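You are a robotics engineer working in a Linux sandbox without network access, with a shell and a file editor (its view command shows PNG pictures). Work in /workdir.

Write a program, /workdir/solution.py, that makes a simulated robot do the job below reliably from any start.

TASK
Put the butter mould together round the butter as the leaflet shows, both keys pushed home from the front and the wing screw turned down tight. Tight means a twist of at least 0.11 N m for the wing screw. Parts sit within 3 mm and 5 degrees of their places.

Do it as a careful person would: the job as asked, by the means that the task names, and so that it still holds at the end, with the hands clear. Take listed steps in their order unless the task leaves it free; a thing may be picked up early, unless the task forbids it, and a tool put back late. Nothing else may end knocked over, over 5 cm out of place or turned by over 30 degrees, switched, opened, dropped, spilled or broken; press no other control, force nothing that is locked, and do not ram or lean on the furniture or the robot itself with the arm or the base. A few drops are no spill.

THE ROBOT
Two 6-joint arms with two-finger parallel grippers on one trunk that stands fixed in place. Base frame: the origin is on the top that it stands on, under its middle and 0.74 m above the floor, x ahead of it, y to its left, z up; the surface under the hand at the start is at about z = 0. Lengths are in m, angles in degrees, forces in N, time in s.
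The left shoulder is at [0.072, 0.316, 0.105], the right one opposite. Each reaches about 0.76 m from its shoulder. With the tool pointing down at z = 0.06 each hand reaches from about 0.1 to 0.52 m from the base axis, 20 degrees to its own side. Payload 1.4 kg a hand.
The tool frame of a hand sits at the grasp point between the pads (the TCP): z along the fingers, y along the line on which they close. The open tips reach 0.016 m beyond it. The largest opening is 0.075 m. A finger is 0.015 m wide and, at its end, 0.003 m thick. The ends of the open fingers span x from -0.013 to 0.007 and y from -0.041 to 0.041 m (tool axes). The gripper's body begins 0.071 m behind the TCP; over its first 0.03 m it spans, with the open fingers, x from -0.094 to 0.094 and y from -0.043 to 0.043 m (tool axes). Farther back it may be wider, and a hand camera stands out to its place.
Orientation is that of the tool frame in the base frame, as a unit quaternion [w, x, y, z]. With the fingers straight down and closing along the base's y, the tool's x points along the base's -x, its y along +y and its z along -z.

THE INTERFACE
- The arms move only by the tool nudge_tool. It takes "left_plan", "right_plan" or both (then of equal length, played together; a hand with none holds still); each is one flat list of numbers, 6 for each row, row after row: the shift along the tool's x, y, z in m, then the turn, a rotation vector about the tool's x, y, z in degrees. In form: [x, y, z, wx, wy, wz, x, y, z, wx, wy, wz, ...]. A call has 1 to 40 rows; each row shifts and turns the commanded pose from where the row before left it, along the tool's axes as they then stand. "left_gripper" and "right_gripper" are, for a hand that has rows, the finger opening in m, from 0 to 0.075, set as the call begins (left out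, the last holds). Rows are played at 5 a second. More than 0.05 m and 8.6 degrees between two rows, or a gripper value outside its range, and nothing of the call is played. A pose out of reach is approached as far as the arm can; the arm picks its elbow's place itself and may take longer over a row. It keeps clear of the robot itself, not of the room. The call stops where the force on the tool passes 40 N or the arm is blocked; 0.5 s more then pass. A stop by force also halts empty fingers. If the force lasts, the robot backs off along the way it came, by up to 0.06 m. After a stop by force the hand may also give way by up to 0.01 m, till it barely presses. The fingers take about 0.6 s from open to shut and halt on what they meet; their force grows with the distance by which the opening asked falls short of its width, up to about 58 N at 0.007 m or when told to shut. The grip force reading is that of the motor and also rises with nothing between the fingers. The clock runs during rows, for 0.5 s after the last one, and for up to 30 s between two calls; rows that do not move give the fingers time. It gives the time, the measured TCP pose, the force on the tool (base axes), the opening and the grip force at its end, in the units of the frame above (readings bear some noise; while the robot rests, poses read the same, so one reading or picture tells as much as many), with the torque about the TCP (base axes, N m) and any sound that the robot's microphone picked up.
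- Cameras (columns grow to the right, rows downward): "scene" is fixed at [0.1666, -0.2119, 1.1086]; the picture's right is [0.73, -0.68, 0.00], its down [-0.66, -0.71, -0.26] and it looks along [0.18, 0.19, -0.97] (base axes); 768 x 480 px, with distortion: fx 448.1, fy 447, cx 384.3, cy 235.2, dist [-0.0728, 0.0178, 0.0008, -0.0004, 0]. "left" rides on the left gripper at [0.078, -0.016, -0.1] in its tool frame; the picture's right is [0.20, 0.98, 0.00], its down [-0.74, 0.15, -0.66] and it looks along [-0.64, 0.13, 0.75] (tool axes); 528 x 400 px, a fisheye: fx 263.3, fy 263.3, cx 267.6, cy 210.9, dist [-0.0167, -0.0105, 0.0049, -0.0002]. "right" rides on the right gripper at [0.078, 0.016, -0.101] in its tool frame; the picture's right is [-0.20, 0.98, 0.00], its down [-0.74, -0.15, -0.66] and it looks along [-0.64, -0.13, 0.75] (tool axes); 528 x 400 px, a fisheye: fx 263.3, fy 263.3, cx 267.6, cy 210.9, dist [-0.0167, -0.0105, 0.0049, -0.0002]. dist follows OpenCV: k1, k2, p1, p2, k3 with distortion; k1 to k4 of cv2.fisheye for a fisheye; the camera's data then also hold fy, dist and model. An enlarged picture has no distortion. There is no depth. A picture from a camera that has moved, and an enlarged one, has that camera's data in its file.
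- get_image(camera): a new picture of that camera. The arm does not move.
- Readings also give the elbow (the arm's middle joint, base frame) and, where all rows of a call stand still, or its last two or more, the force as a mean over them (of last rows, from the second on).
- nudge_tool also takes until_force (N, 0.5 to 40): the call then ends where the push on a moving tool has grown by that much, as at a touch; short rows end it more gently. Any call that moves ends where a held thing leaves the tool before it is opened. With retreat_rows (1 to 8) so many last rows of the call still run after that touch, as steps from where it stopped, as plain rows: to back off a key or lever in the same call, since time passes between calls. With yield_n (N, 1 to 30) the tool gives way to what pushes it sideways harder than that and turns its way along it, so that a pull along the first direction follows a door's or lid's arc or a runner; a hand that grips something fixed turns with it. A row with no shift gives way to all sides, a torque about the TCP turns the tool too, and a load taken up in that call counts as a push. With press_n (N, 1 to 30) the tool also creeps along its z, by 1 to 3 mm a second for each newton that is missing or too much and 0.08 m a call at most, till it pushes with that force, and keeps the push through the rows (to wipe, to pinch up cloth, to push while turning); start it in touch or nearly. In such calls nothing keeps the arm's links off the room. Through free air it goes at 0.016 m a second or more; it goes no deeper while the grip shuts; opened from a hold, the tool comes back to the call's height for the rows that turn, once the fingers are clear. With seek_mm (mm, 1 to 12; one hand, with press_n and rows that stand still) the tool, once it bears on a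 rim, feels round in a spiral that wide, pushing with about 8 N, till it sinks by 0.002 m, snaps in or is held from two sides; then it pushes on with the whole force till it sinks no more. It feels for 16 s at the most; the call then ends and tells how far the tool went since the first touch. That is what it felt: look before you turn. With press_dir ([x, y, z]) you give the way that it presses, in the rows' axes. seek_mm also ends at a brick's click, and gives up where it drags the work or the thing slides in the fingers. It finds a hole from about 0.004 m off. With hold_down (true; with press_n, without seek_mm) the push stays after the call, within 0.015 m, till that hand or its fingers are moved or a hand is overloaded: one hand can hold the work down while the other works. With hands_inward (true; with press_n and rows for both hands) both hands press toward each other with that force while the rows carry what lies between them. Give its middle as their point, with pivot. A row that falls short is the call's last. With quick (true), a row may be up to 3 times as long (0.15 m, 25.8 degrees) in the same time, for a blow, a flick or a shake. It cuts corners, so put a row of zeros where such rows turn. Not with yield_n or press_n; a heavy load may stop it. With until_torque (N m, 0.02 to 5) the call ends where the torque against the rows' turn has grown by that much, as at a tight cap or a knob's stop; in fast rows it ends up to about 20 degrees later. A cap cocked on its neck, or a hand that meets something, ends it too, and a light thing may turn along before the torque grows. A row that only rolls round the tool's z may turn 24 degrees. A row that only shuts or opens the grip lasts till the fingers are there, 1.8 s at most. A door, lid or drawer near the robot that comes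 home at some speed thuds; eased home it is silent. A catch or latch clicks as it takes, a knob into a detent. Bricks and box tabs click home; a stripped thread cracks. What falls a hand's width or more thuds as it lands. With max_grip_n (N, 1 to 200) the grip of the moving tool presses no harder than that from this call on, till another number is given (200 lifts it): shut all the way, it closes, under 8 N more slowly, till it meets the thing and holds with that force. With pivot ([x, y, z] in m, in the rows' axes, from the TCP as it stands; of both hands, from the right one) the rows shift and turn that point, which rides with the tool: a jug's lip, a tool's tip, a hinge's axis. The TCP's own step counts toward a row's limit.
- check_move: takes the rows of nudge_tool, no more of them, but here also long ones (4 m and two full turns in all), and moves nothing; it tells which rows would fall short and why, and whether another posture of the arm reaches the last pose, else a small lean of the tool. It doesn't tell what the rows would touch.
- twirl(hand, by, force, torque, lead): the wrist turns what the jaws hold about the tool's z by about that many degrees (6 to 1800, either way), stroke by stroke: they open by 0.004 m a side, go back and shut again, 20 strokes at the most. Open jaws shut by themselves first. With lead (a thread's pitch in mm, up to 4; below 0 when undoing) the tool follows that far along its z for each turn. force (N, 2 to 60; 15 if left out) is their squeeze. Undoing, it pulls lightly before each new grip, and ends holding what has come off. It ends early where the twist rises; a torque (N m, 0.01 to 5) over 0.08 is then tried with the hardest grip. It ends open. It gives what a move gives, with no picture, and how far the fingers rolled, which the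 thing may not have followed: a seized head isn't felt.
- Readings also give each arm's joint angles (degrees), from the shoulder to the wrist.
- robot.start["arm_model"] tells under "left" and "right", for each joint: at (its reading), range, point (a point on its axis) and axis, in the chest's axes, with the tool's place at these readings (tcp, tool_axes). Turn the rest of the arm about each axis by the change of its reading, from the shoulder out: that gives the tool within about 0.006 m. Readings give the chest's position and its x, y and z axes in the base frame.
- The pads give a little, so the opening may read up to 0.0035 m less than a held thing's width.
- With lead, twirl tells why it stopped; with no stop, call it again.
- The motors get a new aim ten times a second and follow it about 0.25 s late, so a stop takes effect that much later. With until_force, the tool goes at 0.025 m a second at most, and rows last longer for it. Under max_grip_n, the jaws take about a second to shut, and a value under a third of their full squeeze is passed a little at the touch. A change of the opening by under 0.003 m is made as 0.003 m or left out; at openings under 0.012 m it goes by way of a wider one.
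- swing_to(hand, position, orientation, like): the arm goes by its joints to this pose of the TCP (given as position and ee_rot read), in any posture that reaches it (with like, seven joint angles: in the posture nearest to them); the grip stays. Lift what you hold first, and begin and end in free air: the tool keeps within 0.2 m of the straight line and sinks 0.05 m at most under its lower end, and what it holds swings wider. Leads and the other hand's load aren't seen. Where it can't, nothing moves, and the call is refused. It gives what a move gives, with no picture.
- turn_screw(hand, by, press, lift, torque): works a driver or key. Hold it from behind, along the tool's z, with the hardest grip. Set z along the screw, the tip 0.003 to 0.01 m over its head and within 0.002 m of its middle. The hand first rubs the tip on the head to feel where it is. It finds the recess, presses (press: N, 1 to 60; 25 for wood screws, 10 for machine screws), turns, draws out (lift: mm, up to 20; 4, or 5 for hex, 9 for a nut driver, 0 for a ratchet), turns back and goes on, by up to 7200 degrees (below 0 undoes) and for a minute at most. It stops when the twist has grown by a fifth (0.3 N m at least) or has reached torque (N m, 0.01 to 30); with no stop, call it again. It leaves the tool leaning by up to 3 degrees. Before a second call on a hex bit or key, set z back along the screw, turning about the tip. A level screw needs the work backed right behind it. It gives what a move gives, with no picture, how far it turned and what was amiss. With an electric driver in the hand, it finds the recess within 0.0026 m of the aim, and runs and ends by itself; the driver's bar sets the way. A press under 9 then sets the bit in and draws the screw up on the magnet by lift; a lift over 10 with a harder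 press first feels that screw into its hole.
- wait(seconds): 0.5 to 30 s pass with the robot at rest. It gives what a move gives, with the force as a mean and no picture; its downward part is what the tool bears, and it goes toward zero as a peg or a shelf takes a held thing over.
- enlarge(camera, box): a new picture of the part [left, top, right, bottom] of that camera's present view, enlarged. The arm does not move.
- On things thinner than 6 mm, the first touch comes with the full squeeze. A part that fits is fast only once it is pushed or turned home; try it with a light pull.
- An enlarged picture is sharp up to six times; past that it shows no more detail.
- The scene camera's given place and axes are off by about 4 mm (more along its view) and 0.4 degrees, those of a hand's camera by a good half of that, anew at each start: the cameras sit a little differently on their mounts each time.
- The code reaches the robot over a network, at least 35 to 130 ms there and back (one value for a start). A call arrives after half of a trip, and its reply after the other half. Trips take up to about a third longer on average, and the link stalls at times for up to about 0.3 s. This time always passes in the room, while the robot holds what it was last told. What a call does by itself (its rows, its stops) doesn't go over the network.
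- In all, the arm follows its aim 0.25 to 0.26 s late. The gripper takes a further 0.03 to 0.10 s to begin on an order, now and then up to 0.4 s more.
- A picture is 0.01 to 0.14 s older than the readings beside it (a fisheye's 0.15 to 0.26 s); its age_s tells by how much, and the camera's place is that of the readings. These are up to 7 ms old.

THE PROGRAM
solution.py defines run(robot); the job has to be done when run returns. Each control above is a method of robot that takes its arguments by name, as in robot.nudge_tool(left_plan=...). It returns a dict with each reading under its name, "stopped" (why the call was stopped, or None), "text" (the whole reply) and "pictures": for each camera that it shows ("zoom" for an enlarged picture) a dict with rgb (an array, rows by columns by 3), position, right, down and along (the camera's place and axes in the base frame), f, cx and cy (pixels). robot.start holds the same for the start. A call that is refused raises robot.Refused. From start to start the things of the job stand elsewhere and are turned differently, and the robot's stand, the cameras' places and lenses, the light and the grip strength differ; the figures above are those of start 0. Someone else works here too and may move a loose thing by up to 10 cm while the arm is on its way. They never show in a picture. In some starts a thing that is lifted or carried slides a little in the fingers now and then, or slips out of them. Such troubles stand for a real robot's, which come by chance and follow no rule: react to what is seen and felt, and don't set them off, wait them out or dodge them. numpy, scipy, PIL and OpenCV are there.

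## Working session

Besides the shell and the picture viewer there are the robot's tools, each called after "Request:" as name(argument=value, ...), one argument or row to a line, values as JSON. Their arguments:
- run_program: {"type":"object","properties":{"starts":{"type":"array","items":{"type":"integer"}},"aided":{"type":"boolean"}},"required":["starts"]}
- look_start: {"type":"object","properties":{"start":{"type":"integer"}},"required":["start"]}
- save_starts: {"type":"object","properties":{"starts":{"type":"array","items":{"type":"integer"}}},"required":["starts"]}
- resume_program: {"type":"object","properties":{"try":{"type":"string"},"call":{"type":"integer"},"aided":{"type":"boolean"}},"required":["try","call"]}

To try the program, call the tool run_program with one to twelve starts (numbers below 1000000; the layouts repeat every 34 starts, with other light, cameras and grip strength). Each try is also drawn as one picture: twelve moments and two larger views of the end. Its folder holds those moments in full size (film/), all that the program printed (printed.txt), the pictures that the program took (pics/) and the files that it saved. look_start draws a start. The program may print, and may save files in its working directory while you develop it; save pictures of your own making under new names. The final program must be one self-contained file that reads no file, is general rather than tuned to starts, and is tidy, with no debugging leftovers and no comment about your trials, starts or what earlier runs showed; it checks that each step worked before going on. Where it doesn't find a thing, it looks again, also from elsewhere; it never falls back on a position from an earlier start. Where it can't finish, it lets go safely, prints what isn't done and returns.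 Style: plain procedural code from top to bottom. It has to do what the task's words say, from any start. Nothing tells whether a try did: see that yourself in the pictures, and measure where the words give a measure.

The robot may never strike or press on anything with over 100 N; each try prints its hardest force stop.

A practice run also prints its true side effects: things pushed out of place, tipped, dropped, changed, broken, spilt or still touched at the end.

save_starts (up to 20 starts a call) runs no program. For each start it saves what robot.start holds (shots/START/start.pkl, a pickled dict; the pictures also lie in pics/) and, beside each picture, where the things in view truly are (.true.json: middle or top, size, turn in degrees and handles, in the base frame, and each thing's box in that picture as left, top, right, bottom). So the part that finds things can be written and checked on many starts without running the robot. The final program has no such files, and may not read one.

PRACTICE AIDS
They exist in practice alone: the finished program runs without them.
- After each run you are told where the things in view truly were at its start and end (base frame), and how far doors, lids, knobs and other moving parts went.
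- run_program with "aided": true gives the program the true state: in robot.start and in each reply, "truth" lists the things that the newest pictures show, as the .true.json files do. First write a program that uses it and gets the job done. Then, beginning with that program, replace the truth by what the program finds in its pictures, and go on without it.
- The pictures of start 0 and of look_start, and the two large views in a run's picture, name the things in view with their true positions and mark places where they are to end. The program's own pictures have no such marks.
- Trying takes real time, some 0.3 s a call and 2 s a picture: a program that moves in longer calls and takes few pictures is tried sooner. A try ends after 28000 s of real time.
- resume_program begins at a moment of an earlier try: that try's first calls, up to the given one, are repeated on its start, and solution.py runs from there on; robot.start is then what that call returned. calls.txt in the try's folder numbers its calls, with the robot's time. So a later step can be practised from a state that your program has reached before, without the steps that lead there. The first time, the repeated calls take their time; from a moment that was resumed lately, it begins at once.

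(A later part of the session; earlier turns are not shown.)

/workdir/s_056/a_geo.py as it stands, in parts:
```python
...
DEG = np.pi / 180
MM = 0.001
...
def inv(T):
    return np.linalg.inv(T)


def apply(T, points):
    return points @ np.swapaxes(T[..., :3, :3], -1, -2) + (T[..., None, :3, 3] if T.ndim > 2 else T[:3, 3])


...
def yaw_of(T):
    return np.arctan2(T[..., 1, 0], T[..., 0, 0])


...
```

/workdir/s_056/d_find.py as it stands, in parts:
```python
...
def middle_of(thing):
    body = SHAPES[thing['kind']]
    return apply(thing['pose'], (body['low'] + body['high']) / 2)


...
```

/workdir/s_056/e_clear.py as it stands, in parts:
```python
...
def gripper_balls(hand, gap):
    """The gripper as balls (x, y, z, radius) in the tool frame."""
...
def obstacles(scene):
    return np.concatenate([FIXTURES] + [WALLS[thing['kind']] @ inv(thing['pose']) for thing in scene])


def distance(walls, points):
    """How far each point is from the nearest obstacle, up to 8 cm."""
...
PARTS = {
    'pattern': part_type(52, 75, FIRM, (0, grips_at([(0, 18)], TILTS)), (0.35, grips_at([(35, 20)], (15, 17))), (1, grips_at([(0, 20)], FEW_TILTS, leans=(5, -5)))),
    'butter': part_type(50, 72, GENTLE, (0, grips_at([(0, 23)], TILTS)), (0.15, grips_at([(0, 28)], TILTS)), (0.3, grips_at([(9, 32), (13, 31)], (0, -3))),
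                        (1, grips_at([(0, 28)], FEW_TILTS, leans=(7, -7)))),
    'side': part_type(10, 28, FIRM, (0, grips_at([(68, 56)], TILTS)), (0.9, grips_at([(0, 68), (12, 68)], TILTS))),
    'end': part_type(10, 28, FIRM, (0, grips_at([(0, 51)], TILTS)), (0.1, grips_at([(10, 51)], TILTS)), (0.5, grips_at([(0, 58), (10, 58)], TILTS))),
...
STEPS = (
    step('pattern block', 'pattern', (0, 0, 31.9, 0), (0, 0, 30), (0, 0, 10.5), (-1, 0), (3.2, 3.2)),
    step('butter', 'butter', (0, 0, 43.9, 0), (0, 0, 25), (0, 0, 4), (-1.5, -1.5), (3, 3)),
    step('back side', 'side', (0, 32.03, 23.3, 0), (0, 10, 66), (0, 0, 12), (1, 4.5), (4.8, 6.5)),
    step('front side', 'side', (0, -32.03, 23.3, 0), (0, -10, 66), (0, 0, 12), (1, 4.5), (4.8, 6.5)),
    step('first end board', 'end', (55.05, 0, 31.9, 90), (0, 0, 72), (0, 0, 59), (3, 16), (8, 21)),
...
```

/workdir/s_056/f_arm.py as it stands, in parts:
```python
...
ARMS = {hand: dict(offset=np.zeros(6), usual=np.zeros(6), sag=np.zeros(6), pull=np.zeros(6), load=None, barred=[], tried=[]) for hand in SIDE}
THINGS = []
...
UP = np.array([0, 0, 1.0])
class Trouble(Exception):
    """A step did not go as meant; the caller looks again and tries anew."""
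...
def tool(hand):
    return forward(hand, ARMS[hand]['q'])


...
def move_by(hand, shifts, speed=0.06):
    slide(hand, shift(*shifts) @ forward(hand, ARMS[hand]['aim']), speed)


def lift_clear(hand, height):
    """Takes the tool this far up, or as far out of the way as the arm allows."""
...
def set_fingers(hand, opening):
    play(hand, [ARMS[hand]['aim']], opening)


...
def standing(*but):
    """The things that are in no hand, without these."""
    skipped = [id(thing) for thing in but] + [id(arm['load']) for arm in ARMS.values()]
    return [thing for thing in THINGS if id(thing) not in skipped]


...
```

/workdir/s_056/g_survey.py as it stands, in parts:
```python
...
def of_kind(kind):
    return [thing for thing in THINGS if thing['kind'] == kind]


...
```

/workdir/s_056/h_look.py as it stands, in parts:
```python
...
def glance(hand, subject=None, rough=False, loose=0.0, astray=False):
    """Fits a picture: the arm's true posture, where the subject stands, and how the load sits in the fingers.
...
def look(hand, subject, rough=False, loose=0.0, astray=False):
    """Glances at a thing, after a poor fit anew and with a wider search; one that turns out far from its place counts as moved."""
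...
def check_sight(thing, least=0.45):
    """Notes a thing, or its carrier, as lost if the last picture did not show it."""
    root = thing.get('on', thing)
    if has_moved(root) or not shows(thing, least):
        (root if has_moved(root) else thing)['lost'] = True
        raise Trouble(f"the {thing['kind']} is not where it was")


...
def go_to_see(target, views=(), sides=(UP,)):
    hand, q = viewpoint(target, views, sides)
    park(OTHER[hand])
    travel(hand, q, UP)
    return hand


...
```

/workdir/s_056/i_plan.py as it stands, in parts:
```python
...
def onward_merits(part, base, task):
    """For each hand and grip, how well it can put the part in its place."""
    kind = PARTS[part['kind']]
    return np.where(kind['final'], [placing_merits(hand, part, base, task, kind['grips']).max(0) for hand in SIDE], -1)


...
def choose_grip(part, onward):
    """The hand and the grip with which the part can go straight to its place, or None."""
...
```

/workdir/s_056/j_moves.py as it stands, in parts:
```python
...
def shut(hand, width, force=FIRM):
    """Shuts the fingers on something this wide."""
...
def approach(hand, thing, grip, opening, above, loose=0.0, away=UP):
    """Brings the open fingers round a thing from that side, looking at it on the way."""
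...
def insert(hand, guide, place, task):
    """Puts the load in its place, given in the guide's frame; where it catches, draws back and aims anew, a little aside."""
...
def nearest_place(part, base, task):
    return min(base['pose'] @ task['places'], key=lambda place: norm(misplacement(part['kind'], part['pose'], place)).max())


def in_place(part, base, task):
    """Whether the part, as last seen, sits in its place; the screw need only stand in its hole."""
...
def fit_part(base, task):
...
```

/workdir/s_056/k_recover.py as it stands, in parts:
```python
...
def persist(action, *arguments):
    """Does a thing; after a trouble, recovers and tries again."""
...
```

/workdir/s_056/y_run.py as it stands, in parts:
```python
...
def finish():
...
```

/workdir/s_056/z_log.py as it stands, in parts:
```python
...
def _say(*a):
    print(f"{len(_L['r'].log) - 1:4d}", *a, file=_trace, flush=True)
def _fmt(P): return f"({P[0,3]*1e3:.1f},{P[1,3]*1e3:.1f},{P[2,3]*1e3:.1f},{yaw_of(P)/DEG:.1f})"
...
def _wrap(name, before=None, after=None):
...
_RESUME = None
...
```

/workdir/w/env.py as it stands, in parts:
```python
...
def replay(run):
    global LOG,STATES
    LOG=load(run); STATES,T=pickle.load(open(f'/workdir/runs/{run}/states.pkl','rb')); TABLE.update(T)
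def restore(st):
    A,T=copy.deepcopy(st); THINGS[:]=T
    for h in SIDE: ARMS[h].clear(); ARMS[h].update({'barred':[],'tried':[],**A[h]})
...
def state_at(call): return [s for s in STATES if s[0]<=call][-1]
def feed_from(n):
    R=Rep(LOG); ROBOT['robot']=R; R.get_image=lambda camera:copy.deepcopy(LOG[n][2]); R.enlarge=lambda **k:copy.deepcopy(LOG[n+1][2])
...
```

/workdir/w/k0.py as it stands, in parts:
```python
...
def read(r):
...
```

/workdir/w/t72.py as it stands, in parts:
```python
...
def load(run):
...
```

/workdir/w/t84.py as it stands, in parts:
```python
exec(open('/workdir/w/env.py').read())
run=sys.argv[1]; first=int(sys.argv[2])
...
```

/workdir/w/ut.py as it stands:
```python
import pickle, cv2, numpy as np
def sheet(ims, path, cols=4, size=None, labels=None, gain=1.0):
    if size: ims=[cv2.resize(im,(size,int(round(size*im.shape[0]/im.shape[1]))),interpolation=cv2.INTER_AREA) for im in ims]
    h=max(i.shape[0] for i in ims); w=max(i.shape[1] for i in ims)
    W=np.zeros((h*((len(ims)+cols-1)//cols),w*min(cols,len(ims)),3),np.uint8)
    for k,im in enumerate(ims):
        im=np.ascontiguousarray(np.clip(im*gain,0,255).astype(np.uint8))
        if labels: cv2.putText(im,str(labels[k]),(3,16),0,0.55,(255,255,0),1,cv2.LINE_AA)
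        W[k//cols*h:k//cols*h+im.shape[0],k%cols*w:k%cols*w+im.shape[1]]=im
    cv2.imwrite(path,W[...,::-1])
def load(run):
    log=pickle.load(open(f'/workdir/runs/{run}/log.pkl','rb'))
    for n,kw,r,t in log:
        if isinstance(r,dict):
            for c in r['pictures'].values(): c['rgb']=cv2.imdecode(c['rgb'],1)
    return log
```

```bash
cd /workdir; cat > w/e90.py <<'E'
import sys; sys.path.insert(0,'w'); from ed import ed
ed('j_moves', '''    arm = ARMS[hand]
    part = arm['load']
    part.update(pose=tool(hand) @ arm['held'], squeezed=1, lost=True)
    arm['load'] = None
    set_fingers(hand, arm['grip']['width'] + 0.008)
''', '''    arm = ARMS[hand]
    part, openings = arm['load'], np.linspace(arm['grip']['opening'], arm['grip']['width'] + 0.008, 5)
    fingers = np.array([gripper_balls(hand, opening) for opening in openings])
    spare = (distance(obstacles(standing()), apply(tool(hand), fingers[..., :3])) - fingers[..., 3]).min(1)
    part.update(pose=tool(hand) @ arm['held'], squeezed=1, lost=True)
    arm['load'] = None
    set_fingers(hand, openings[np.argmax(spare > min(0.005, spare[-1] - 0.0005))])
''', '''"""Opens the fingers and takes them off the part, which counts as lost till they are clear of it."""''',
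'''"""Opens the fingers as far as there is room and takes them off the part, which counts as lost till they are clear of it."""''',
'''# ---------------------------------------------------------------- sliding the base''', '''def straighten(key, base, task):
    """Squares a key up in its tenon by shutting the fingers on its head."""
    key['pose'] = nearest_place(key, base, task)
    choice = choose_grip(key, onward_merits(key, base, task))
    if choice:
        hand, grip = choice
        approach(hand, key, grip, PARTS['key']['opening'], 0.04)
        shut(hand, PARTS['key']['width'])
        move_by(hand, 0.003 * key['pose'][:3, 1], 0.012)
        set_fingers(hand, PARTS['key']['opening'])
        move_by(hand, 0.02 * UP, 0.03)
        lift_clear(hand, 0.04)


def recheck_key(key, base, task):
    """Looks at a key once more, since the bar shifts under it while the screw is turned, and mends its seat if need be."""
    if key.get('on') is base:
        look(go_to_see(middle_of(key)), key, True, 3.0)
        check_sight(key)
    if not in_place(key, base, task):
        key.pop('task', None)
        fit_part(base, task)
    elif abs(yaw_of(inv(base['pose']) @ key['pose'])) > 3 * DEG:
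        straighten(key, base, task)
        raise Trouble(f"the {task['name']} sits askew")


# ---------------------------------------------------------------- sliding the base''')
ed('y_run', '''of_kind('bar')[0])
''', '''of_kind('bar')[0])
    for key in of_kind('key'):
        persist(recheck_key, key, base, next(task for task in STEPS if task['name'] == key['task']))
''', '''+ ['tightening the wing screw']''', '''+ ['tightening the wing screw'] * (not any(thing.get('stopped') for thing in THINGS))''',
'''Not done: {', '.join(left)}.")''', '''Not done: {', '.join(left) or 'the last check of the screw and the keys'}.")''')
E
python3 w/e90.py; grep -n "def apply" -A4 s/a_geo.py; grep -n "def distance" -A12 s/e_clear.py; cat mkr; cat w/x_one.py; sed -n '92,122p' s/z_log.py; python3 -c "
import pickle
for r in ('056_start84','056_start91','056_start85','056_start86'): print({k:v[0] for k,v in pickle.load(open(f'runs/{r}/marks.pkl','rb'))[0].items()})"
```

```text
56:def apply(T, points):
57-    return points @ np.swapaxes(T[..., :3, :3], -1, -2) + (T[..., None, :3, 3] if T.ndim > 2 else T[:3, 3])
58-
59-
60-def norm(v):
46:def distance(walls, points):
47-    """How far each point is from the nearest obstacle, up to 8 cm."""
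48-    flat_points = np.float32(points.reshape(-1, 3))
49-    low, high = flat_points.min(0, initial=9), flat_points.max(0, initial=-9)
50-    near = (walls[..., :3] @ (low + high) / 2 - np.abs(walls[..., :3]) @ (high - low) / 2 + walls[..., 3]).max(1) < 0.08
51-    found = np.full(len(flat_points), 0.08, np.float32)
52-    for planes in np.float32(walls[near]):
53-        beyond = planes[:, :3] @ flat_points.T + planes[:, 3:]
54-        found = np.minimum(found, np.minimum(beyond.max(0), 0) + np.sqrt((np.maximum(beyond, 0)**2).sum(0)))
55-    return found.reshape(points.shape[:-1])
56-
57-
58-def load_balls(kind, held):
#!/usr/bin/env python3
# usage: ./mkr extra.py|- 'RUN:mark' ...
import sys,os,pickle
os.system('./mk'); R={}
for a in sys.argv[2:]:
    run,mark=a.split(':'); n=pickle.load(open(f'runs/{run}/marks.pkl','rb'))[0][mark][0]; L=pickle.load(open(f'runs/{run}/log.pkl','rb'))
    first=pickle.load(open(f'runs/{run}/marks.pkl','rb'))[0]['end'][0]-(len(L)-1)
    t=[r[2]['t'] for r in L[:n-first+1] if isinstance(r[2],dict) and 't' in r[2]][-1]; R[t]=(f'/workdir/runs/{run}/marks.pkl',mark); print(run,mark,'call',n,'t',t)
open('solution.py','a').write(f'_RESUME = {R!r}\n'+(open(sys.argv[1]).read() if sys.argv[1]!='-' else ''))
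def extra():
    base = of_kind('base')[0]
    if _RESUME[1].startswith('recover'): persist(recover)
    kind = next(t for t in STEPS if not done(t))['kind']
    for task in [t for t in STEPS if not done(t) and t['kind'] == kind]:
        persist(do_step, base, task)
        print('done', task['name'])
_marks = {}
def snapshot(name): _marks[name] = (len(_L['r'].log) - 1 + _L.get('first', 0), _state())
def _resume(robot):
    global _RESUME
    if isinstance(_RESUME, dict): _RESUME = _RESUME[min(_RESUME, key=lambda t: abs(t - robot.start['t']))]
    (A, T), table = _pickle.load(open(_RESUME[0], 'rb'))[0][_RESUME[1]][1], _pickle.load(open(_RESUME[0], 'rb'))[1]
    _L['first'] = _pickle.load(open(_RESUME[0], 'rb'))[0][_RESUME[1]][0]
    ROBOT['robot'] = robot; THINGS[:] = T; TABLE.update(table)
    for h in SIDE: ARMS[h].clear(); ARMS[h].update({'barred': [], 'tried': [], **A[h]}, **(dict(grip=PARTS[A[h]['load']['kind']]) if A[h]['load'] else {}))
    for t in THINGS:
        if t.pop('sited', 0): t['site'] = t['pose']
    try:
        if 'extra' in globals(): extra()
        else:
            if _RESUME[1].startswith('recover'): recover()
            finish()
    except Trouble as e: print('GAVE UP', e)
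    withdraw()
_RESUME = None
_run = run
def run(robot):
    np.set_printoptions(precision=2, suppress=True, linewidth=200)
    r = _L['r'] = _Logged(robot)
    try:
        (_resume if _RESUME else _run)(r)
    except Exception as e:
        print('CRASH', repr(e), '|', ' > '.join(f'{f.name}:{f.lineno}' for f in _tb.extract_tb(e.__traceback__) if f.name != 'g'))
    finally:
        snapshot('end'); _pickle.dump((_marks, TABLE), open('marks.pkl', 'wb'))
        _pickle.dump(_falls, open('falls.pkl', 'wb')); _pickle.dump(r.log, open('log.pkl', 'wb')); _pickle.dump((_states, TABLE), open('states.pkl', 'wb'))
        print('calls', len(r.log), 'real s', round(_time.time() - r.t0), 'cpu', round(_time.process_time()), 'rss', __import__('resource').getrusage(0).ru_maxrss // 1024)
{'pattern block': 38, 'butter': 112, 'back side': 170, 'front side': 221, 'first end board': 268, 'second end board': 333, 'pressing block': 404, 'bridge bar': 447, 'first key': 513, 'second key': 565, 'wing screw': 651, 'tighten': 697, 'recover': 1014, 'end': 1016}
{'pattern block': 38, 'butter': 189, 'back side': 240, 'front side': 409, 'first end board': 462, 'second end board': 515, 'pressing block': 605, 'bridge bar': 659, 'first key': 704, 'second key': 749, 'wing screw': 817, 'tighten': 928, 'recover': 1243, 'end': 1245}
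{'pattern block': 38, 'recover': 51, 'pattern block+': 57, 'butter': 138, 'back side': 196, 'front side': 252, 'first end board': 309, 'second end board': 374, 'pressing block': 426, 'bridge bar': 486, 'first key': 572, 'second key': 643, 'wing screw': 744, 'recover+': 798, 'recover++': 870, 'recover+++': 938, 'recover++++': 1006, 'recover+++++': 1074, 'recover++++++': 1142, 'recover+++++++': 1210, 'recover++++++++': 1278, 'end': 1280}
{'pattern block': 38, 'butter': 153, 'back side': 208, 'front side': 264, 'first end board': 322, 'second end board': 386, 'pressing block': 439, 'bridge bar': 482, 'first key': 535, 'second key': 637, 'wing screw': 735, 'tighten': 807, 'recover': 1123, 'end': 1125}
```

```bash
cd /workdir; python3 - <<'E'
import sys; sys.path.insert(0,'w'); from ed import ed
ed('z_log', "_wrap('push_home',", "_wrap('straighten', lambda key, base, task: _say('straighten', _fmt(inv(base['pose']) @ key['pose']))); _wrap('recheck_key', None, lambda r, key, base, task: _say('rechecked', _fmt(inv(base['pose']) @ key['pose']))); _wrap('let_go', None, lambda r, hand: _say('  opened', round(ARMS[hand]['gap'] / MM)))\n_wrap('push_home',")
E
cat > w/x_keys.py <<'E'
def extra():
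    if _RESUME[1] != 'end': return finish()
    base = of_kind('base')[0]
    for key in of_kind('key'):
        persist(recheck_key, key, base, next(task for task in STEPS if task['name'] == key['task']))
E
./mkr w/x_keys.py 056_start84:end '056_start85:wing screw'
```

```text
056_start84 end call 1016 t 1125.6
056_start85 wing screw call 744 t 814.2
```

Request:
resume_program(
  try="056_start84",
  call=1016,
)

```text
start 84: the program ran to its end; ended at 1256 s after 87 calls; force stops 0; side effects: none; picture: runs/057_start84/film.png
truly, at the start (base frame, m): mould base middle [0.385, 0.25, 0.078], turned -92.0 degrees; pattern block middle [0.193, -0.026, 0.006], turned -122.0 degrees; block of butter middle [0.454, 0.031, 0.021], turned -61.0 degrees; pressing block middle [0.434, -0.139, 0.017], turned 131.0 degrees; long side middle [0.433, 0.53, 0.037], turned -121.0 degrees; end board middle [0.364, 0.571, 0.033], turned -121.0 degrees; wooden key middle [0.319, -0.073, 0.009], turned -162.0 degrees; long side middle [0.468, 0.51, 0.037], turned -121.0 degrees; end board middle [0.399, 0.551, 0.033], turned -121.0 degrees; wooden key middle [0.316, -0.188, 0.009], turned 34.0 degrees; bridge bar middle [0.197, 0.279, 0.008], turned -98.0 degrees; wing screw middle [0.504, 0.489, 0.032], turned -121.0 degrees; drying block middle [0.435, 0.53, 0.01], turned -121.0 degrees; leaflet middle [0.678, -0.122, 0.133], turned -98.0 degrees; butter slab middle [0.454, 0.031, 0.003], turned -61.0 degrees
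truly, at the end (base frame, m): mould base middle [0.361, 0.252, 0.078], turned -120.0 degrees; pressing block middle [0.363, 0.251, 0.093], turned -120.0 degrees; end board middle [0.334, 0.203, 0.06], turned 150.0 degrees; wooden key middle [0.31, 0.166, 0.142], turned -117.0 degrees; long side middle [0.334, 0.267, 0.056], turned -120.0 degrees; end board middle [0.39, 0.298, 0.06], turned 150.0 degrees; wooden key middle [0.411, 0.339, 0.142], turned -120.0 degrees; bridge bar middle [0.361, 0.252, 0.125], turned -120.0 degrees; wing screw middle [0.361, 0.252, 0.138], turned 174.0 degrees; drying block middle [0.434, 0.53, 0.01], turned -121.0 degrees
calls 88 real s 132 cpu 17 rss 180
```

Request:
resume_program(
  try="056_start85",
  call=744,
)

```text
start 85: the program ran to its end; ended at 1250 s after 379 calls; force stops 0; side effects: none; picture: runs/058_start85/film.png
truly, at the start (base frame, m): mould base middle [0.393, 0.189, 0.078], turned 87.0 degrees; pattern block middle [0.194, 0.049, 0.006], turned -66.0 degrees; block of butter middle [0.397, -0.047, 0.021], turned 44.0 degrees; pressing block middle [0.495, -0.008, 0.017], turned 84.0 degrees; long side middle [0.368, 0.475, 0.037], turned -85.0 degrees; end board middle [0.288, 0.468, 0.033], turned -85.0 degrees; wooden key middle [0.222, -0.07, 0.009], turned -63.0 degrees; long side middle [0.407, 0.478, 0.037], turned -85.0 degrees; end board middle [0.328, 0.471, 0.033], turned -85.0 degrees; wooden key middle [0.286, -0.232, 0.009], turned -121.0 degrees; bridge bar middle [0.171, 0.244, 0.008], turned 92.0 degrees; wing screw middle [0.476, 0.551, 0.027], turned 175.0 degrees; drying block middle [0.369, 0.475, 0.01], turned -85.0 degrees; butter slab middle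 [0.38, -0.037, 0.003], turned -91.0 degrees; leaflet middle [0.656, -0.001, 0.133], turned -95.0 degrees
truly, at the end (base frame, m): mould base middle [0.34, 0.206, 0.078], turned 99.0 degrees; pressing block middle [0.341, 0.206, 0.093], turned 99.0 degrees; long side middle [0.309, 0.201, 0.056], turned 99.0 degrees; end board middle [0.331, 0.261, 0.06], turned -171.0 degrees; wooden key middle [0.326, 0.305, 0.142], turned 99.0 degrees; end board middle [0.348, 0.151, 0.06], turned -171.0 degrees; wooden key middle [0.357, 0.108, 0.142], turned 99.0 degrees; bridge bar middle [0.34, 0.206, 0.125], turned -81.0 degrees; wing screw middle [0.34, 0.206, 0.138], turned 61.0 degrees; drying block middle [0.369, 0.475, 0.01], turned -85.0 degrees; butter slab middle [0.38, -0.037, 0.003], turned -91.0 degrees
calls 380 real s 933 cpu 20 rss 152
```

```bash
cd /workdir; cut -c1-170 runs/057_start84/trace.txt; grep "opened\|rechecked\|straighten\|TROUBLE\|wriggle\|look l key\|look r key" runs/058_start85/trace.txt | cut -c1-170
```

```text
   4   look l key m0.60/201 w0.73 shift [0.6 3.5 0.9] at (100.3,-1.8,131.9,-3.3)
   4 straighten (100.3,-1.8,131.9,-3.3)
   8   look l key m0.33/206 w0.67 shift [ 0.5  1.1 -1.5] at (100.0,-0.4,131.9,-0.0)
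   8 TROUBLE straighten the key is not where it was
   8 STEP recover
   8 inspect key
  12   look l key m0.66/201 w0.74 shift [2.1 2.4 2.1] at (99.8,-1.8,131.9,-4.7)
  12 found_at_home True
  16   look l key m0.60/201 w0.69 shift [0.7 2.8 0.8] at (99.8,-1.8,131.9,-4.6)
  16 straighten (99.8,-1.8,131.9,-4.6)
  20   look l key m0.34/206 w0.67 shift [ 0.8  1.3 -1.6] at (100.0,-0.5,131.9,-0.0)
  20 TROUBLE straighten the key is not where it was
  20 STEP recover+
  20 inspect key
  24   look l key m0.63/201 w0.74 shift [2.6 2.1 1.8] at (99.8,-1.8,131.9,-4.7)
  24 found_at_home True
  28   look l key m0.62/200 w0.74 shift [-0.1  1.6  1.3] at (99.8,-1.8,131.9,-4.7)
  28 straighten (99.8,-1.8,131.9,-4.7)
  32   look l key m0.31/210 w0.66 shift [ 0.5  1.1 -1.5] at (100.0,-0.4,131.9,-0.0)
  32 TROUBLE straighten the key is not where it was
  32 STEP recover++
  32 inspect key
  36   look l key m0.65/204 w0.74 shift [2.1 2.7 2.2] at (99.9,-1.7,131.9,-4.6)
  36 found_at_home True
  40   look l key m0.65/200 w0.74 shift [0.5 1.8 1.1] at (99.8,-1.8,131.9,-4.7)
  40 straighten (99.8,-1.8,131.9,-4.7)
  44   look l key m0.30/214 w0.66 shift [ 0.7  1.5 -1.4] at (100.0,-0.5,131.9,0.0)
  44 TROUBLE straighten the key is not where it was
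  44 STEP recover+++
  44 inspect key
  48   look l key m0.65/201 w0.74 shift [1.5 2.6 2.5] at (99.8,-1.8,131.9,-4.7)
  48 found_at_home True
  52   look l key m0.65/201 w0.75 shift [0.4 2.7 1.2] at (99.8,-1.8,131.9,-4.6)
  52 straighten (99.8,-1.8,131.9,-4.6)
  56   look l key m0.31/214 w0.67 shift [ 1.1  1.4 -1.5] at (100.0,-0.4,131.9,0.0)
  56 TROUBLE straighten the key is not where it was
  56 STEP recover++++
  56 inspect key
  60   look l key m0.62/200 w0.73 shift [2.4 2.1 1.9] at (99.8,-1.8,131.9,-4.6)
  60 found_at_home True
  64   look l key m0.65/199 w0.75 shift [0.8 3.  1. ] at (99.8,-1.8,131.9,-4.7)
  64 straighten (99.8,-1.8,131.9,-4.7)
  68   look l key m0.54/206 w0.70 shift [ 1.8  4.  -2.4] at (97.2,-1.8,131.9,2.4)
  71   look l key m0.51/214 w0.69 shift [-0.1 -1.1 -0. ] at (97.2,-1.8,131.9,2.4)
  73   gap 12.9 55.2
  77 TROUBLE recheck_key the first key sits askew
  77 STEP recover+++++
  81   look l key m0.64/205 w0.75 shift [3.8 3.  3. ] at (99.8,-0.8,131.9,3.0)
  81 rechecked (99.8,-0.8,131.9,3.0)
  85   look l key m0.69/235 w0.72 shift [-1.5  2.2 -0.9] at (-101.1,-0.8,131.9,-0.1)
  85 rechecked (-101.1,-0.8,131.9,-0.1)
  85 STEP recover++++++
  56   opened 72
 373   look r key m0.70/193 w0.74 shift [ 1.7  1.2 -6.5] at (100.9,-2.3,131.9,-0.1)
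 373 rechecked (100.9,-2.3,131.9,-0.1)
 377   look r key m0.74/186 w0.70 shift [1.8 5.3 3.9] at (-99.2,-1.3,131.9,-0.2)
 377 rechecked (-99.2,-1.3,131.9,-0.2)
```

```bash
cd /workdir; python3 - <<'E'
import sys; sys.path.insert(0,'w'); from ed import ed
ed('j_moves', '''    key['pose'] = nearest_place(key, base, task)
    choice = choose_grip(key, onward_merits(key, base, task))
    if choice:
        hand, grip = choice
        approach(hand, key, grip, PARTS['key']['opening'], 0.04)
        shut(hand, PARTS['key']['width'])
        move_by(hand, 0.003 * key['pose'][:3, 1], 0.012)
''', '''    choice, place = choose_grip(key, onward_merits(key, base, task)), inv(base['pose']) @ nearest_place(key, base, task)
    if choice:
        hand, grip = choice
        approach(hand, key, inv(key['pose']) @ base['pose'] @ place @ grip, PARTS['key']['opening'], 0.04)
        shut(hand, PARTS['key']['width'])
        key['pose'] = base['pose'] @ place
        move_by(hand, 0.003 * key['pose'][:3, 1], 0.012)
''')
E
cat > w/t85.py <<'E'
exec(open('/workdir/w/env.py').read())
for run,calls in (('057_start84',(3,80,84)),('058_start85',(372,376))):
  replay(run)
  for call in calls:
    out=[]
    for loose,astray in ((3,False),(5,False),(8,False),(3,True),(5,True)):
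        n,before,k,hand,a,kw,after=state_at(call); restore(before); feed_from(n); key=THINGS[k]; base=key['on']
        key['pose']=nearest_place(key,base,STEPS[8 if (inv(base['pose'])@key['pose'])[0,3]>0 else 9])
        glance(hand,key,True,loose,astray); T=inv(base['pose'])@key['pose']
        out.append(f"{T[0,3]*1e3:.1f} {T[1,3]*1e3:.1f} {yaw_of(T)/DEG:.1f} m{key['match']:.2f}")
    print(run,n,' | '.join(out))
E
python3 w/t85.py
```

```text
057_start84 3 100.2 -1.8 -3.3 m0.59 | 100.2 -1.8 -3.4 m0.59 | 100.2 -1.8 -3.4 m0.59 | 99.8 -1.8 -4.7 m0.64 | 99.8 -1.8 -4.7 m0.64
057_start84 80 99.9 -0.8 2.9 m0.64 | 99.9 -0.8 2.9 m0.64 | 99.9 -0.8 2.9 m0.64 | 99.9 -0.8 2.9 m0.64 | 99.9 -0.8 2.9 m0.64
057_start84 84 -101.1 -0.8 -0.1 m0.68 | -101.1 -0.8 -0.2 m0.69 | -101.2 -0.8 -0.2 m0.69 | -101.1 -0.8 -0.1 m0.68 | -101.1 -0.8 -0.2 m0.69
058_start85 372 100.8 -2.3 -0.1 m0.70 | 100.9 -2.3 -0.1 m0.70 | 100.9 -2.3 -0.1 m0.70 | 100.8 -2.3 -0.1 m0.70 | 100.9 -2.3 -0.1 m0.70
058_start85 376 -99.2 -1.3 -0.2 m0.74 | -99.2 -1.3 -0.2 m0.74 | -99.2 -1.3 -0.2 m0.74 | -99.2 -1.3 -0.2 m0.74 | -99.2 -1.3 -0.2 m0.74
```

```bash
cd /workdir; python3 - <<'E'
import sys; sys.path.insert(0,'w'); from ed import ed
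ed('j_moves', "look(go_to_see(middle_of(key)), key, True, 3.0)", "look(go_to_see(middle_of(key)), key, True, 3.0, True)")
E
./mkr w/x_keys.py 056_start84:end
```

```text
056_start84 end call 1016 t 1125.6
```

Request:
resume_program(
  try="056_start84",
  call=1016,
)

```text
start 84: the program ran to its end; ended at 1167 s after 30 calls; force stops 0; side effects: none; picture: runs/059_start84/film.png
truly, at the start (base frame, m): mould base middle [0.385, 0.25, 0.078], turned -92.0 degrees; pattern block middle [0.193, -0.026, 0.006], turned -122.0 degrees; block of butter middle [0.454, 0.031, 0.021], turned -61.0 degrees; pressing block middle [0.434, -0.139, 0.017], turned 131.0 degrees; long side middle [0.433, 0.53, 0.037], turned -121.0 degrees; end board middle [0.364, 0.571, 0.033], turned -121.0 degrees; wooden key middle [0.319, -0.073, 0.009], turned -162.0 degrees; long side middle [0.468, 0.51, 0.037], turned -121.0 degrees; end board middle [0.399, 0.551, 0.033], turned -121.0 degrees; wooden key middle [0.316, -0.188, 0.009], turned 34.0 degrees; bridge bar middle [0.197, 0.279, 0.008], turned -98.0 degrees; wing screw middle [0.504, 0.489, 0.032], turned -121.0 degrees; drying block middle [0.435, 0.53, 0.01], turned -121.0 degrees; leaflet middle [0.678, -0.122, 0.133], turned -98.0 degrees; butter slab middle [0.454, 0.031, 0.003], turned -61.0 degrees
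truly, at the end (base frame, m): mould base middle [0.361, 0.252, 0.078], turned -120.0 degrees; pressing block middle [0.363, 0.251, 0.093], turned -120.0 degrees; end board middle [0.334, 0.203, 0.06], turned 150.0 degrees; wooden key middle [0.31, 0.166, 0.142], turned -119.0 degrees; long side middle [0.334, 0.267, 0.056], turned -120.0 degrees; end board middle [0.39, 0.298, 0.06], turned 150.0 degrees; wooden key middle [0.411, 0.339, 0.142], turned -120.0 degrees; bridge bar middle [0.361, 0.252, 0.125], turned -120.0 degrees; wing screw middle [0.361, 0.252, 0.138], turned 174.0 degrees; drying block middle [0.434, 0.53, 0.01], turned -121.0 degrees
calls 31 real s 45 cpu 5 rss 164
```

```bash
cd /workdir; cut -c1-170 runs/059_start84/trace.txt
```

```text
   4   look l key m0.64/201 w0.72 shift [-0.   3.1  1. ] at (99.8,-1.8,131.9,-4.7)
   4 straighten (99.8,-1.8,131.9,-4.7)
   8   look l key m0.55/205 w0.68 shift [ 0.4  1.4 -1.4] at (99.8,-1.8,131.9,-4.7)
  11   look l key m0.59/214 w0.69 shift [-0.8 -0.9 -0.2] at (99.8,-1.8,131.9,-4.7)
  14   look l key m0.62/215 w0.69 shift [ 0.1 -0.9 -0. ] at (99.8,-1.8,131.9,-4.7)
  16   gap 12.9 55.2
  20 TROUBLE recheck_key the first key sits askew
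  20 STEP recover
  24   look l key m0.64/204 w0.74 shift [1.7 3.9 0.7] at (100.1,-1.3,131.9,0.7)
  24 rechecked (100.1,-1.3,131.9,0.7)
  28   look l key m0.69/235 w0.72 shift [-2.1  2.9 -1.5] at (-101.2,-0.8,131.9,-0.1)
  28 rechecked (-101.2,-0.8,131.9,-0.1)
  28 STEP recover+
```

```bash
cd /workdir; ./mk; tail -3 solution.py | cut -c1-100; rm -rf s_059; cp -r s s_059
```

```text
        snapshot('end'); _pickle.dump((_marks, TABLE), open('marks.pkl', 'wb'))
        _pickle.dump(_falls, open('falls.pkl', 'wb')); _pickle.dump(r.log, open('log.pkl', 'wb')); _
        print('calls', len(r.log), 'real s', round(_time.time() - r.t0), 'cpu', round(_time.process_
```

Request:
run_program(
  starts=[24,25,26,27,28,29,30,31,32,33],
)

```text
start 24: the simulator could not run this start; take another

start 25: the program ran to its end; ended at 1265 s after 1051 calls; force stops 0; side effects: none; picture: runs/060_start25/film.png
truly, at the start (base frame, m): mould base middle [0.429, 0.193, 0.078], turned -5.0 degrees; pattern block middle [0.251, -0.082, 0.006], turned 179.0 degrees; block of butter middle [0.397, -0.017, 0.021], turned -91.0 degrees; pressing block middle [0.476, -0.181, 0.017], turned 97.0 degrees; long side middle [0.324, 0.455, 0.037], turned -58.0 degrees; end board middle [0.256, 0.412, 0.033], turned -58.0 degrees; wooden key middle [0.279, -0.154, 0.009], turned -86.0 degrees; long side middle [0.358, 0.477, 0.037], turned -58.0 degrees; end board middle [0.29, 0.434, 0.033], turned -58.0 degrees; wooden key middle [0.398, -0.121, 0.009], turned -48.0 degrees; bridge bar middle [0.173, 0.122, 0.008], turned -92.0 degrees; wing screw middle [0.393, 0.499, 0.032], turned -58.0 degrees; drying block middle [0.325, 0.456, 0.01],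 turned -58.0 degrees; butter slab middle [0.412, 0.023, 0.003], turned -94.0 degrees; leaflet middle [0.703, -0.013, 0.133], turned -86.0 degrees
truly, at the end (base frame, m): mould base middle [0.224, 0.14, 0.078], turned 84.0 degrees; pressing block middle [0.224, 0.14, 0.093], turned 84.0 degrees; long side middle [0.192, 0.143, 0.056], turned 84.0 degrees; end board middle [0.229, 0.195, 0.06], turned 174.0 degrees; wooden key middle [0.235, 0.24, 0.142], turned 84.0 degrees; end board middle [0.218, 0.085, 0.06], turned 174.0 degrees; wooden key middle [0.215, 0.041, 0.142], turned 84.0 degrees; bridge bar middle [0.224, 0.14, 0.125], turned -96.0 degrees; wing screw middle [0.224, 0.14, 0.138], turned -126.0 degrees; drying block middle [0.325, 0.456, 0.01], turned -58.0 degrees
calls 1052 real s 2171 cpu 99 rss 425

start 26: the program ran to its end; ended at 1217 s after 1009 calls; force stops 0; side effects: none; picture: runs/060_start26/film.png
truly, at the start (base frame, m): mould base middle [0.442, 0.238, 0.078], turned -101.0 degrees; pattern block middle [0.184, -0.022, 0.006], turned 117.0 degrees; block of butter middle [0.384, 0.005, 0.021], turned 38.0 degrees; pressing block middle [0.423, -0.144, 0.017], turned 51.0 degrees; long side middle [0.412, 0.54, 0.037], turned -63.0 degrees; end board middle [0.341, 0.504, 0.033], turned -63.0 degrees; wooden key middle [0.302, -0.103, 0.009], turned -59.0 degrees; long side middle [0.448, 0.558, 0.037], turned -63.0 degrees; end board middle [0.376, 0.522, 0.033], turned -63.0 degrees; wooden key middle [0.22, -0.181, 0.009], turned 29.0 degrees; bridge bar middle [0.241, 0.258, 0.008], turned -114.0 degrees; wing screw middle [0.551, 0.495, 0.027], turned -47.0 degrees; drying block middle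 [0.413, 0.541, 0.01], turned -63.0 degrees; butter slab middle [0.369, 0.015, 0.003], turned -91.0 degrees; leaflet middle [0.662, -0.004, 0.133], turned -93.0 degrees
truly, at the end (base frame, m): mould base middle [0.306, 0.216, 0.078], turned 19.0 degrees; pressing block middle [0.305, 0.215, 0.093], turned 19.0 degrees; long side middle [0.295, 0.247, 0.056], turned -161.0 degrees; end board middle [0.357, 0.235, 0.06], turned 109.0 degrees; wooden key middle [0.401, 0.247, 0.142], turned 20.0 degrees; long side middle [0.316, 0.186, 0.056], turned 19.0 degrees; end board middle [0.253, 0.199, 0.06], turned 109.0 degrees; wooden key middle [0.212, 0.183, 0.142], turned 20.0 degrees; bridge bar middle [0.306, 0.216, 0.125], turned 19.0 degrees; wing screw middle [0.306, 0.216, 0.138], turned -122.0 degrees; drying block middle [0.413, 0.541, 0.01], turned -63.0 degrees
calls 1010 real s 2173 cpu 93 rss 418

start 27: the program ran to its end; ended at 1165 s after 1027 calls; force stops 0; side effects: none; picture: runs/060_start27/film.png
truly, at the start (base frame, m): mould base middle [0.44, 0.121, 0.078], turned -91.0 degrees; pattern block middle [0.166, -0.081, 0.006], turned -30.0 degrees; block of butter middle [0.365, -0.172, 0.021], turned -29.0 degrees; pressing block middle [0.532, -0.07, 0.017], turned -162.0 degrees; long side middle [0.43, 0.418, 0.037], turned -115.0 degrees; end board middle [0.357, 0.452, 0.033], turned -115.0 degrees; wooden key middle [0.163, -0.205, 0.009], turned 5.0 degrees; long side middle [0.466, 0.401, 0.037], turned -115.0 degrees; end board middle [0.394, 0.435, 0.033], turned -115.0 degrees; wooden key middle [0.389, -0.286, 0.009], turned 164.0 degrees; bridge bar middle [0.199, 0.135, 0.008], turned 167.0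 degrees; wing screw middle [0.504, 0.383, 0.032], turned -115.0 degrees; drying block middle [0.431, 0.417, 0.01], turned -115.0 degrees; butter slab middle [0.38, -0.126, 0.003], turned -124.0 degrees; leaflet middle [0.712, -0.189, 0.133], turned -89.0 degrees
truly, at the end (base frame, m): mould base middle [0.245, 0.12, 0.078], turned -119.0 degrees; long side middle [0.273, 0.104, 0.056], turned 61.0 degrees; end board middle [0.218, 0.072, 0.06], turned 151.0 degrees; wooden key middle [0.293, 0.208, 0.142], turned -120.0 degrees; long side middle [0.217, 0.135, 0.056], turned -119.0 degrees; end board middle [0.272, 0.168, 0.06], turned 151.0 degrees; wooden key middle [0.195, 0.033, 0.142], turned -118.0 degrees; bridge bar middle [0.246, 0.12, 0.125], turned -120.0 degrees; wing screw middle [0.246, 0.12, 0.138], turned 115.0 degrees; drying block middle [0.431, 0.417, 0.01], turned -115.0 degrees; butter slab middle [0.38, -0.126, 0.003], turned -124.0 degrees
calls 1028 real s 2047 cpu 92 rss 433

start 28: the program ran to its end; ended at 1272 s after 1052 calls; force stops 0; side effects: none; picture: runs/060_start28/film.png
truly, at the start (base frame, m): mould base middle [0.541, 0.211, 0.078], turned 14.0 degrees; pattern block middle [0.275, -0.027, 0.006], turned 14.0 degrees; block of butter middle [0.415, -0.032, 0.021], turned -93.0 degrees; pressing block middle [0.397, -0.243, 0.017], turned 173.0 degrees; long side middle [0.45, 0.459, 0.037], turned -99.0 degrees; end board middle [0.371, 0.472, 0.033], turned -99.0 degrees; wooden key middle [0.27, -0.212, 0.009], turned -112.0 degrees; long side middle [0.49, 0.453, 0.037], turned -99.0 degrees; end board middle [0.411, 0.466, 0.033], turned -99.0 degrees; wooden key middle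 [0.279, -0.307, 0.009], turned -8.0 degrees; bridge bar middle [0.267, 0.196, 0.008], turned 99.0 degrees; wing screw middle [0.531, 0.446, 0.032], turned -99.0 degrees; drying block middle [0.452, 0.459, 0.01], turned -99.0 degrees; butter slab middle [0.415, -0.032, 0.003], turned -93.0 degrees; leaflet middle [0.649, -0.144, 0.133], turned -107.0 degrees
truly, at the end (base frame, m): mould base middle [0.306, 0.195, 0.078], turned 16.0 degrees; pressing block middle [0.306, 0.194, 0.093], turned -164.0 degrees; long side middle [0.297, 0.225, 0.056], turned -164.0 degrees; end board middle [0.359, 0.21, 0.06], turned 106.0 degrees; wooden key middle [0.403, 0.22, 0.142], turned 15.0 degrees; long side middle [0.314, 0.164, 0.056], turned -164.0 degrees; end board middle [0.253, 0.179, 0.06], turned 106.0 degrees; wooden key middle [0.21, 0.167, 0.142], turned 15.0 degrees; bridge bar middle [0.306, 0.195, 0.125], turned -165.0 degrees; wing screw middle [0.306, 0.195, 0.138], turned 161.0 degrees; drying block middle [0.451, 0.459, 0.01], turned -100.0 degrees
calls 1053 real s 2216 cpu 104 rss 426

start 29: the program ran to its end; ended at 1494 s after 804 calls; force stops 0; side effects: none; picture: runs/060_start29/film.png
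truly, at the start (base frame, m): mould base middle [0.459, 0.292, 0.078], turned -161.0 degrees; pattern block middle [0.151, 0.046, 0.006], turned 44.0 degrees; block of butter middle [0.395, -0.016, 0.021], turned 166.0 degrees; pressing block middle [0.52, 0.026, 0.017], turned 137.0 degrees; long side middle [0.464, 0.56, 0.037], turned -70.0 degrees; end board middle [0.389, 0.532, 0.033], turned -70.0 degrees; wooden key middle [0.253, 0.024, 0.009], turned -76.0 degrees; long side middle [0.501, 0.574, 0.037], turned -70.0 degrees; end board middle [0.426, 0.546, 0.033], turned -70.0 degrees; wooden key middle [0.281, -0.192, 0.009], turned 98.0 degrees; bridge bar middle [0.224, 0.249, 0.008], turned 76.0 degrees; wing screw middle [0.54, 0.589, 0.032], turned -70.0 degrees; drying block middle [0.465, 0.56, 0.01], turned -70.0 degrees; butter slab middle [0.386, 0.03, 0.003], turned -90.0 degrees; leaflet middle [0.725, 0.006, 0.133], turned -91.0 degrees
truly, at the end (base frame, m): mould base middle [0.324, 0.318, 0.078], turned 140.0 degrees; pattern block middle [0.324, 0.318, 0.038], turned -40.0 degrees; block of butter middle [0.323, 0.318, 0.06], turned 140.0 degrees; pressing block middle [0.52, 0.026, 0.017], turned 137.0 degrees; long side middle [0.304, 0.293, 0.056], turned 140.0 degrees; end board middle [0.361, 0.535, 0.033], turned -77.0 degrees; wooden key middle [0.253, 0.024, 0.009], turned -76.0 degrees; long side middle [0.473, 0.561, 0.037], turned -77.0 degrees; end board middle [0.4, 0.544, 0.033], turned -77.0 degrees; wooden key middle [0.281, -0.192, 0.009], turned 98.0 degrees; bridge bar middle [0.341, -0.322, 0.008], turned 0.0 degrees; wing screw middle [0.519, 0.571, 0.032], turned -77.0 degrees; drying block middle [0.44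, 0.553, 0.01], turned -77.0 degrees
Stopped because the side cannot be found. Not done: front side, first end board, second end board, pressing block, bridge bar, first key, second key, wing screw, tightening the wing screw.
calls 805 real s 1745 cpu 349 rss 423

start 30: the program ran to its end; ended at 1356 s after 1082 calls; force stops 0; side effects: none; picture: runs/060_start30/film.png
truly, at the start (base frame, m): mould base middle [0.367, 0.229, 0.078], turned 88.0 degrees; pattern block middle [0.505, -0.11, 0.006], turned 75.0 degrees; block of butter middle [0.378, -0.035, 0.021], turned -67.0 degrees; pressing block middle [0.527, 0.262, 0.017], turned -41.0 degrees; long side middle [0.341, 0.516, 0.037], turned -104.0 degrees; end board middle [0.264, 0.536, 0.033], turned -104.0 degrees; wooden key middle [0.135, -0.11, 0.009], turned -123.0 degrees; long side middle [0.38, 0.506, 0.037], turned -104.0 degrees; end board middle [0.302, 0.526, 0.033], turned -104.0 degrees; wooden key middle [0.339, -0.267, 0.009], turned -175.0 degrees; bridge bar middle [0.172, 0.251, 0.008], turned 94.0 degrees; wing screw middle [0.421, 0.496, 0.032], turned -104.0 degrees; drying block middle [0.343, 0.516, 0.01], turned -104.0 degrees; butter slab middle [0.378, -0.035, 0.003], turned -67.0 degrees; leaflet middle [0.664, -0.095, 0.133], turned -91.0 degrees
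truly, at the end (base frame, m): mould base middle [0.335, 0.228, 0.078], turned 101.0 degrees; pressing block middle [0.334, 0.228, 0.093], turned -79.0 degrees; long side middle [0.304, 0.222, 0.056], turned 101.0 degrees; end board middle [0.324, 0.282, 0.06], turned -169.0 degrees; wooden key middle [0.318, 0.327, 0.142], turned 102.0 degrees; end board middle [0.345, 0.174, 0.06], turned -169.0 degrees; wooden key middle [0.355, 0.13, 0.142], turned 101.0 degrees; bridge bar middle [0.335, 0.228, 0.125], turned -80.0 degrees; wing screw middle [0.335, 0.228, 0.138], turned -109.0 degrees; drying block middle [0.342, 0.516, 0.01], turned -105.0 degrees; butter slab middle [0.378, -0.035, 0.003], turned -67.0 degrees
calls 1083 real s 2246 cpu 122 rss 428

start 31: the program ran to its end; ended at 1321 s after 1106 calls; force stops 0; side effects: none; picture: runs/060_start31/film.png
truly, at the start (base frame, m): mould base middle [0.466, 0.17, 0.078], turned 69.0 degrees; pattern block middle [0.236, -0.056, 0.006], turned 60.0 degrees; block of butter middle [0.49, -0.059, 0.021], turned -111.0 degrees; pressing block middle [0.448, -0.215, 0.017], turned -152.0 degrees; long side middle [0.422, 0.421, 0.037], turned -89.0 degrees; end board middle [0.342, 0.42, 0.033], turned -89.0 degrees; wooden key middle [0.325, -0.007, 0.009], turned -169.0 degrees; long side middle [0.462, 0.422, 0.037], turned -89.0 degrees; end board middle [0.382, 0.42, 0.033], turned -89.0 degrees; wooden key middle [0.256, -0.253, 0.009], turned -95.0 degrees; bridge bar middle [0.211, 0.22, 0.008], turned -83.0 degrees; wing screw middle [0.504, 0.423, 0.032], turned -89.0 degrees; drying block middle [0.424, 0.421, 0.01], turned -89.0 degrees; butter slab middle [0.506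, -0.065, 0.003], turned -97.0 degrees; leaflet middle [0.709, -0.143, 0.133], turned -87.0 degrees
truly, at the end (base frame, m): mould base middle [0.296, 0.182, 0.078], turned 8.0 degrees; pressing block middle [0.296, 0.182, 0.093], turned -172.0 degrees; long side middle [0.291, 0.213, 0.056], turned -172.0 degrees; end board middle [0.35, 0.19, 0.06], turned -82.0 degrees; wooden key middle [0.395, 0.194, 0.142], turned 9.0 degrees; long side middle [0.3, 0.15, 0.056], turned -172.0 degrees; end board middle [0.241, 0.174, 0.06], turned 98.0 degrees; wooden key middle [0.197, 0.165, 0.142], turned 6.0 degrees; bridge bar middle [0.296, 0.182, 0.125], turned -172.0 degrees; wing screw middle [0.296, 0.182, 0.138], turned 153.0 degrees; drying block middle [0.423, 0.421, 0.01], turned -89.0 degrees
calls 1107 real s 2313 cpu 121 rss 419

start 32: the program ran to its end; ended at 1423 s after 1287 calls; force stops 0; side effects: none; picture: runs/060_start32/film.png
truly, at the start (base frame, m): mould base middle [0.454, -0.115, 0.078], turned -168.0 degrees; pattern block middle [0.182, -0.312, 0.006], turned 61.0 degrees; block of butter middle [0.387, -0.451, 0.021], turned 116.0 degrees; pressing block middle [0.494, -0.283, 0.017], turned 163.0 degrees; long side middle [0.463, 0.161, 0.037], turned -61.0 degrees; end board middle [0.393, 0.123, 0.033], turned -61.0 degrees; wooden key middle [0.249, -0.485, 0.009], turned 106.0 degrees; long side middle [0.498, 0.18, 0.037], turned -61.0 degrees; end board middle [0.428, 0.142, 0.033], turned -61.0 degrees; wooden key middle [0.3, -0.551, 0.009], turned -34.0 degrees; bridge bar middle [0.135, -0.004, 0.008], turned -74.0 degrees; wing screw middle [0.535, 0.201, 0.032], turned -61.0 degrees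; butter slab middle [0.411, -0.421, 0.003], turned -107.0 degrees; drying block middle [0.464, 0.162, 0.01], turned -61.0 degrees; leaflet middle [0.691, -0.47, 0.133], turned -98.0 degrees
truly, at the end (base frame, m): mould base middle [0.293, -0.103, 0.078], turned 102.0 degrees; pressing block middle [0.294, -0.103, 0.093], turned 102.0 degrees; long side middle [0.262, -0.11, 0.056], turned -78.0 degrees; end board middle [0.282, -0.05, 0.06], turned -168.0 degrees; wooden key middle [0.272, -0.006, 0.142], turned 102.0 degrees; long side middle [0.325, -0.097, 0.056], turned -78.0 degrees; end board middle [0.306, -0.158, 0.06], turned -168.0 degrees; wooden key middle [0.316, -0.2, 0.142], turned 104.0 degrees; bridge bar middle [0.293, -0.103, 0.125], turned -78.0 degrees; wing screw middle [0.293, -0.103, 0.138], turned 128.0 degrees; butter slab middle [0.411, -0.421, 0.003], turned -107.0 degrees; drying block middle [0.464, 0.162, 0.01], turned -61.0 degrees
calls 1288 real s 2539 cpu 122 rss 417

start 33: the program ran to its end; ended at 71 s after 40 calls; force stops 0; side effects: none; picture: runs/060_start33/film.png
truly, at the start (base frame, m): mould base middle [0.593, 0.28, 0.078], turned -93.0 degrees; pattern block middle [0.136, 0.08, 0.006], turned -64.0 degrees; block of butter middle [0.358, -0.006, 0.021], turned 139.0 degrees; pressing block middle [0.392, -0.167, 0.017], turned -116.0 degrees; long side middle [0.374, 0.514, 0.037], turned -103.0 degrees; end board middle [0.296, 0.533, 0.033], turned -103.0 degrees; wooden key middle [0.217, -0.027, 0.009], turned -170.0 degrees; long side middle [0.412, 0.505, 0.037], turned -103.0 degrees; end board middle [0.335, 0.524, 0.033], turned -103.0 degrees; wooden key middle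 [0.234, -0.257, 0.009], turned 118.0 degrees; bridge bar middle [0.365, 0.164, 0.008], turned 24.0 degrees; wing screw middle [0.347, 0.335, 0.013], turned -179.0 degrees; drying block middle [0.375, 0.514, 0.01], turned -103.0 degrees; leaflet middle [0.598, -0.14, 0.133], turned -91.0 degrees; butter slab middle [0.355, -0.018, 0.003], turned -93.0 degrees
truly, at the end (base frame, m): mould base middle [0.593, 0.28, 0.078], turned -93.0 degrees; pattern block middle [0.136, 0.08, 0.006], turned -64.0 degrees; block of butter middle [0.358, -0.006, 0.021], turned 139.0 degrees; pressing block middle [0.392, -0.167, 0.017], turned -116.0 degrees; long side middle [0.374, 0.514, 0.037], turned -103.0 degrees; end board middle [0.296, 0.533, 0.033], turned -103.0 degrees; long side middle [0.412, 0.505, 0.037], turned -103.0 degrees; end board middle [0.335, 0.524, 0.033], turned -103.0 degrees; wooden key middle [0.234, -0.257, 0.009], turned 118.0 degrees; bridge bar middle [0.365, 0.164, 0.008], turned 24.0 degrees; wing screw middle [0.347, 0.335, 0.013], turned -179.0 degrees; drying block middle [0.375, 0.514, 0.01], turned -103.0 degrees; butter slab middle [0.355, -0.018, 0.003], turned -93.0 degrees
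Stopped because there is no site where the base can be worked on. Not done: pattern block, butter, back side, front side, first end board, second end board, pressing block, bridge bar, first key, second key, wing screw, tightening the wing screw.
calls 41 real s 134 cpu 22 rss 424
```

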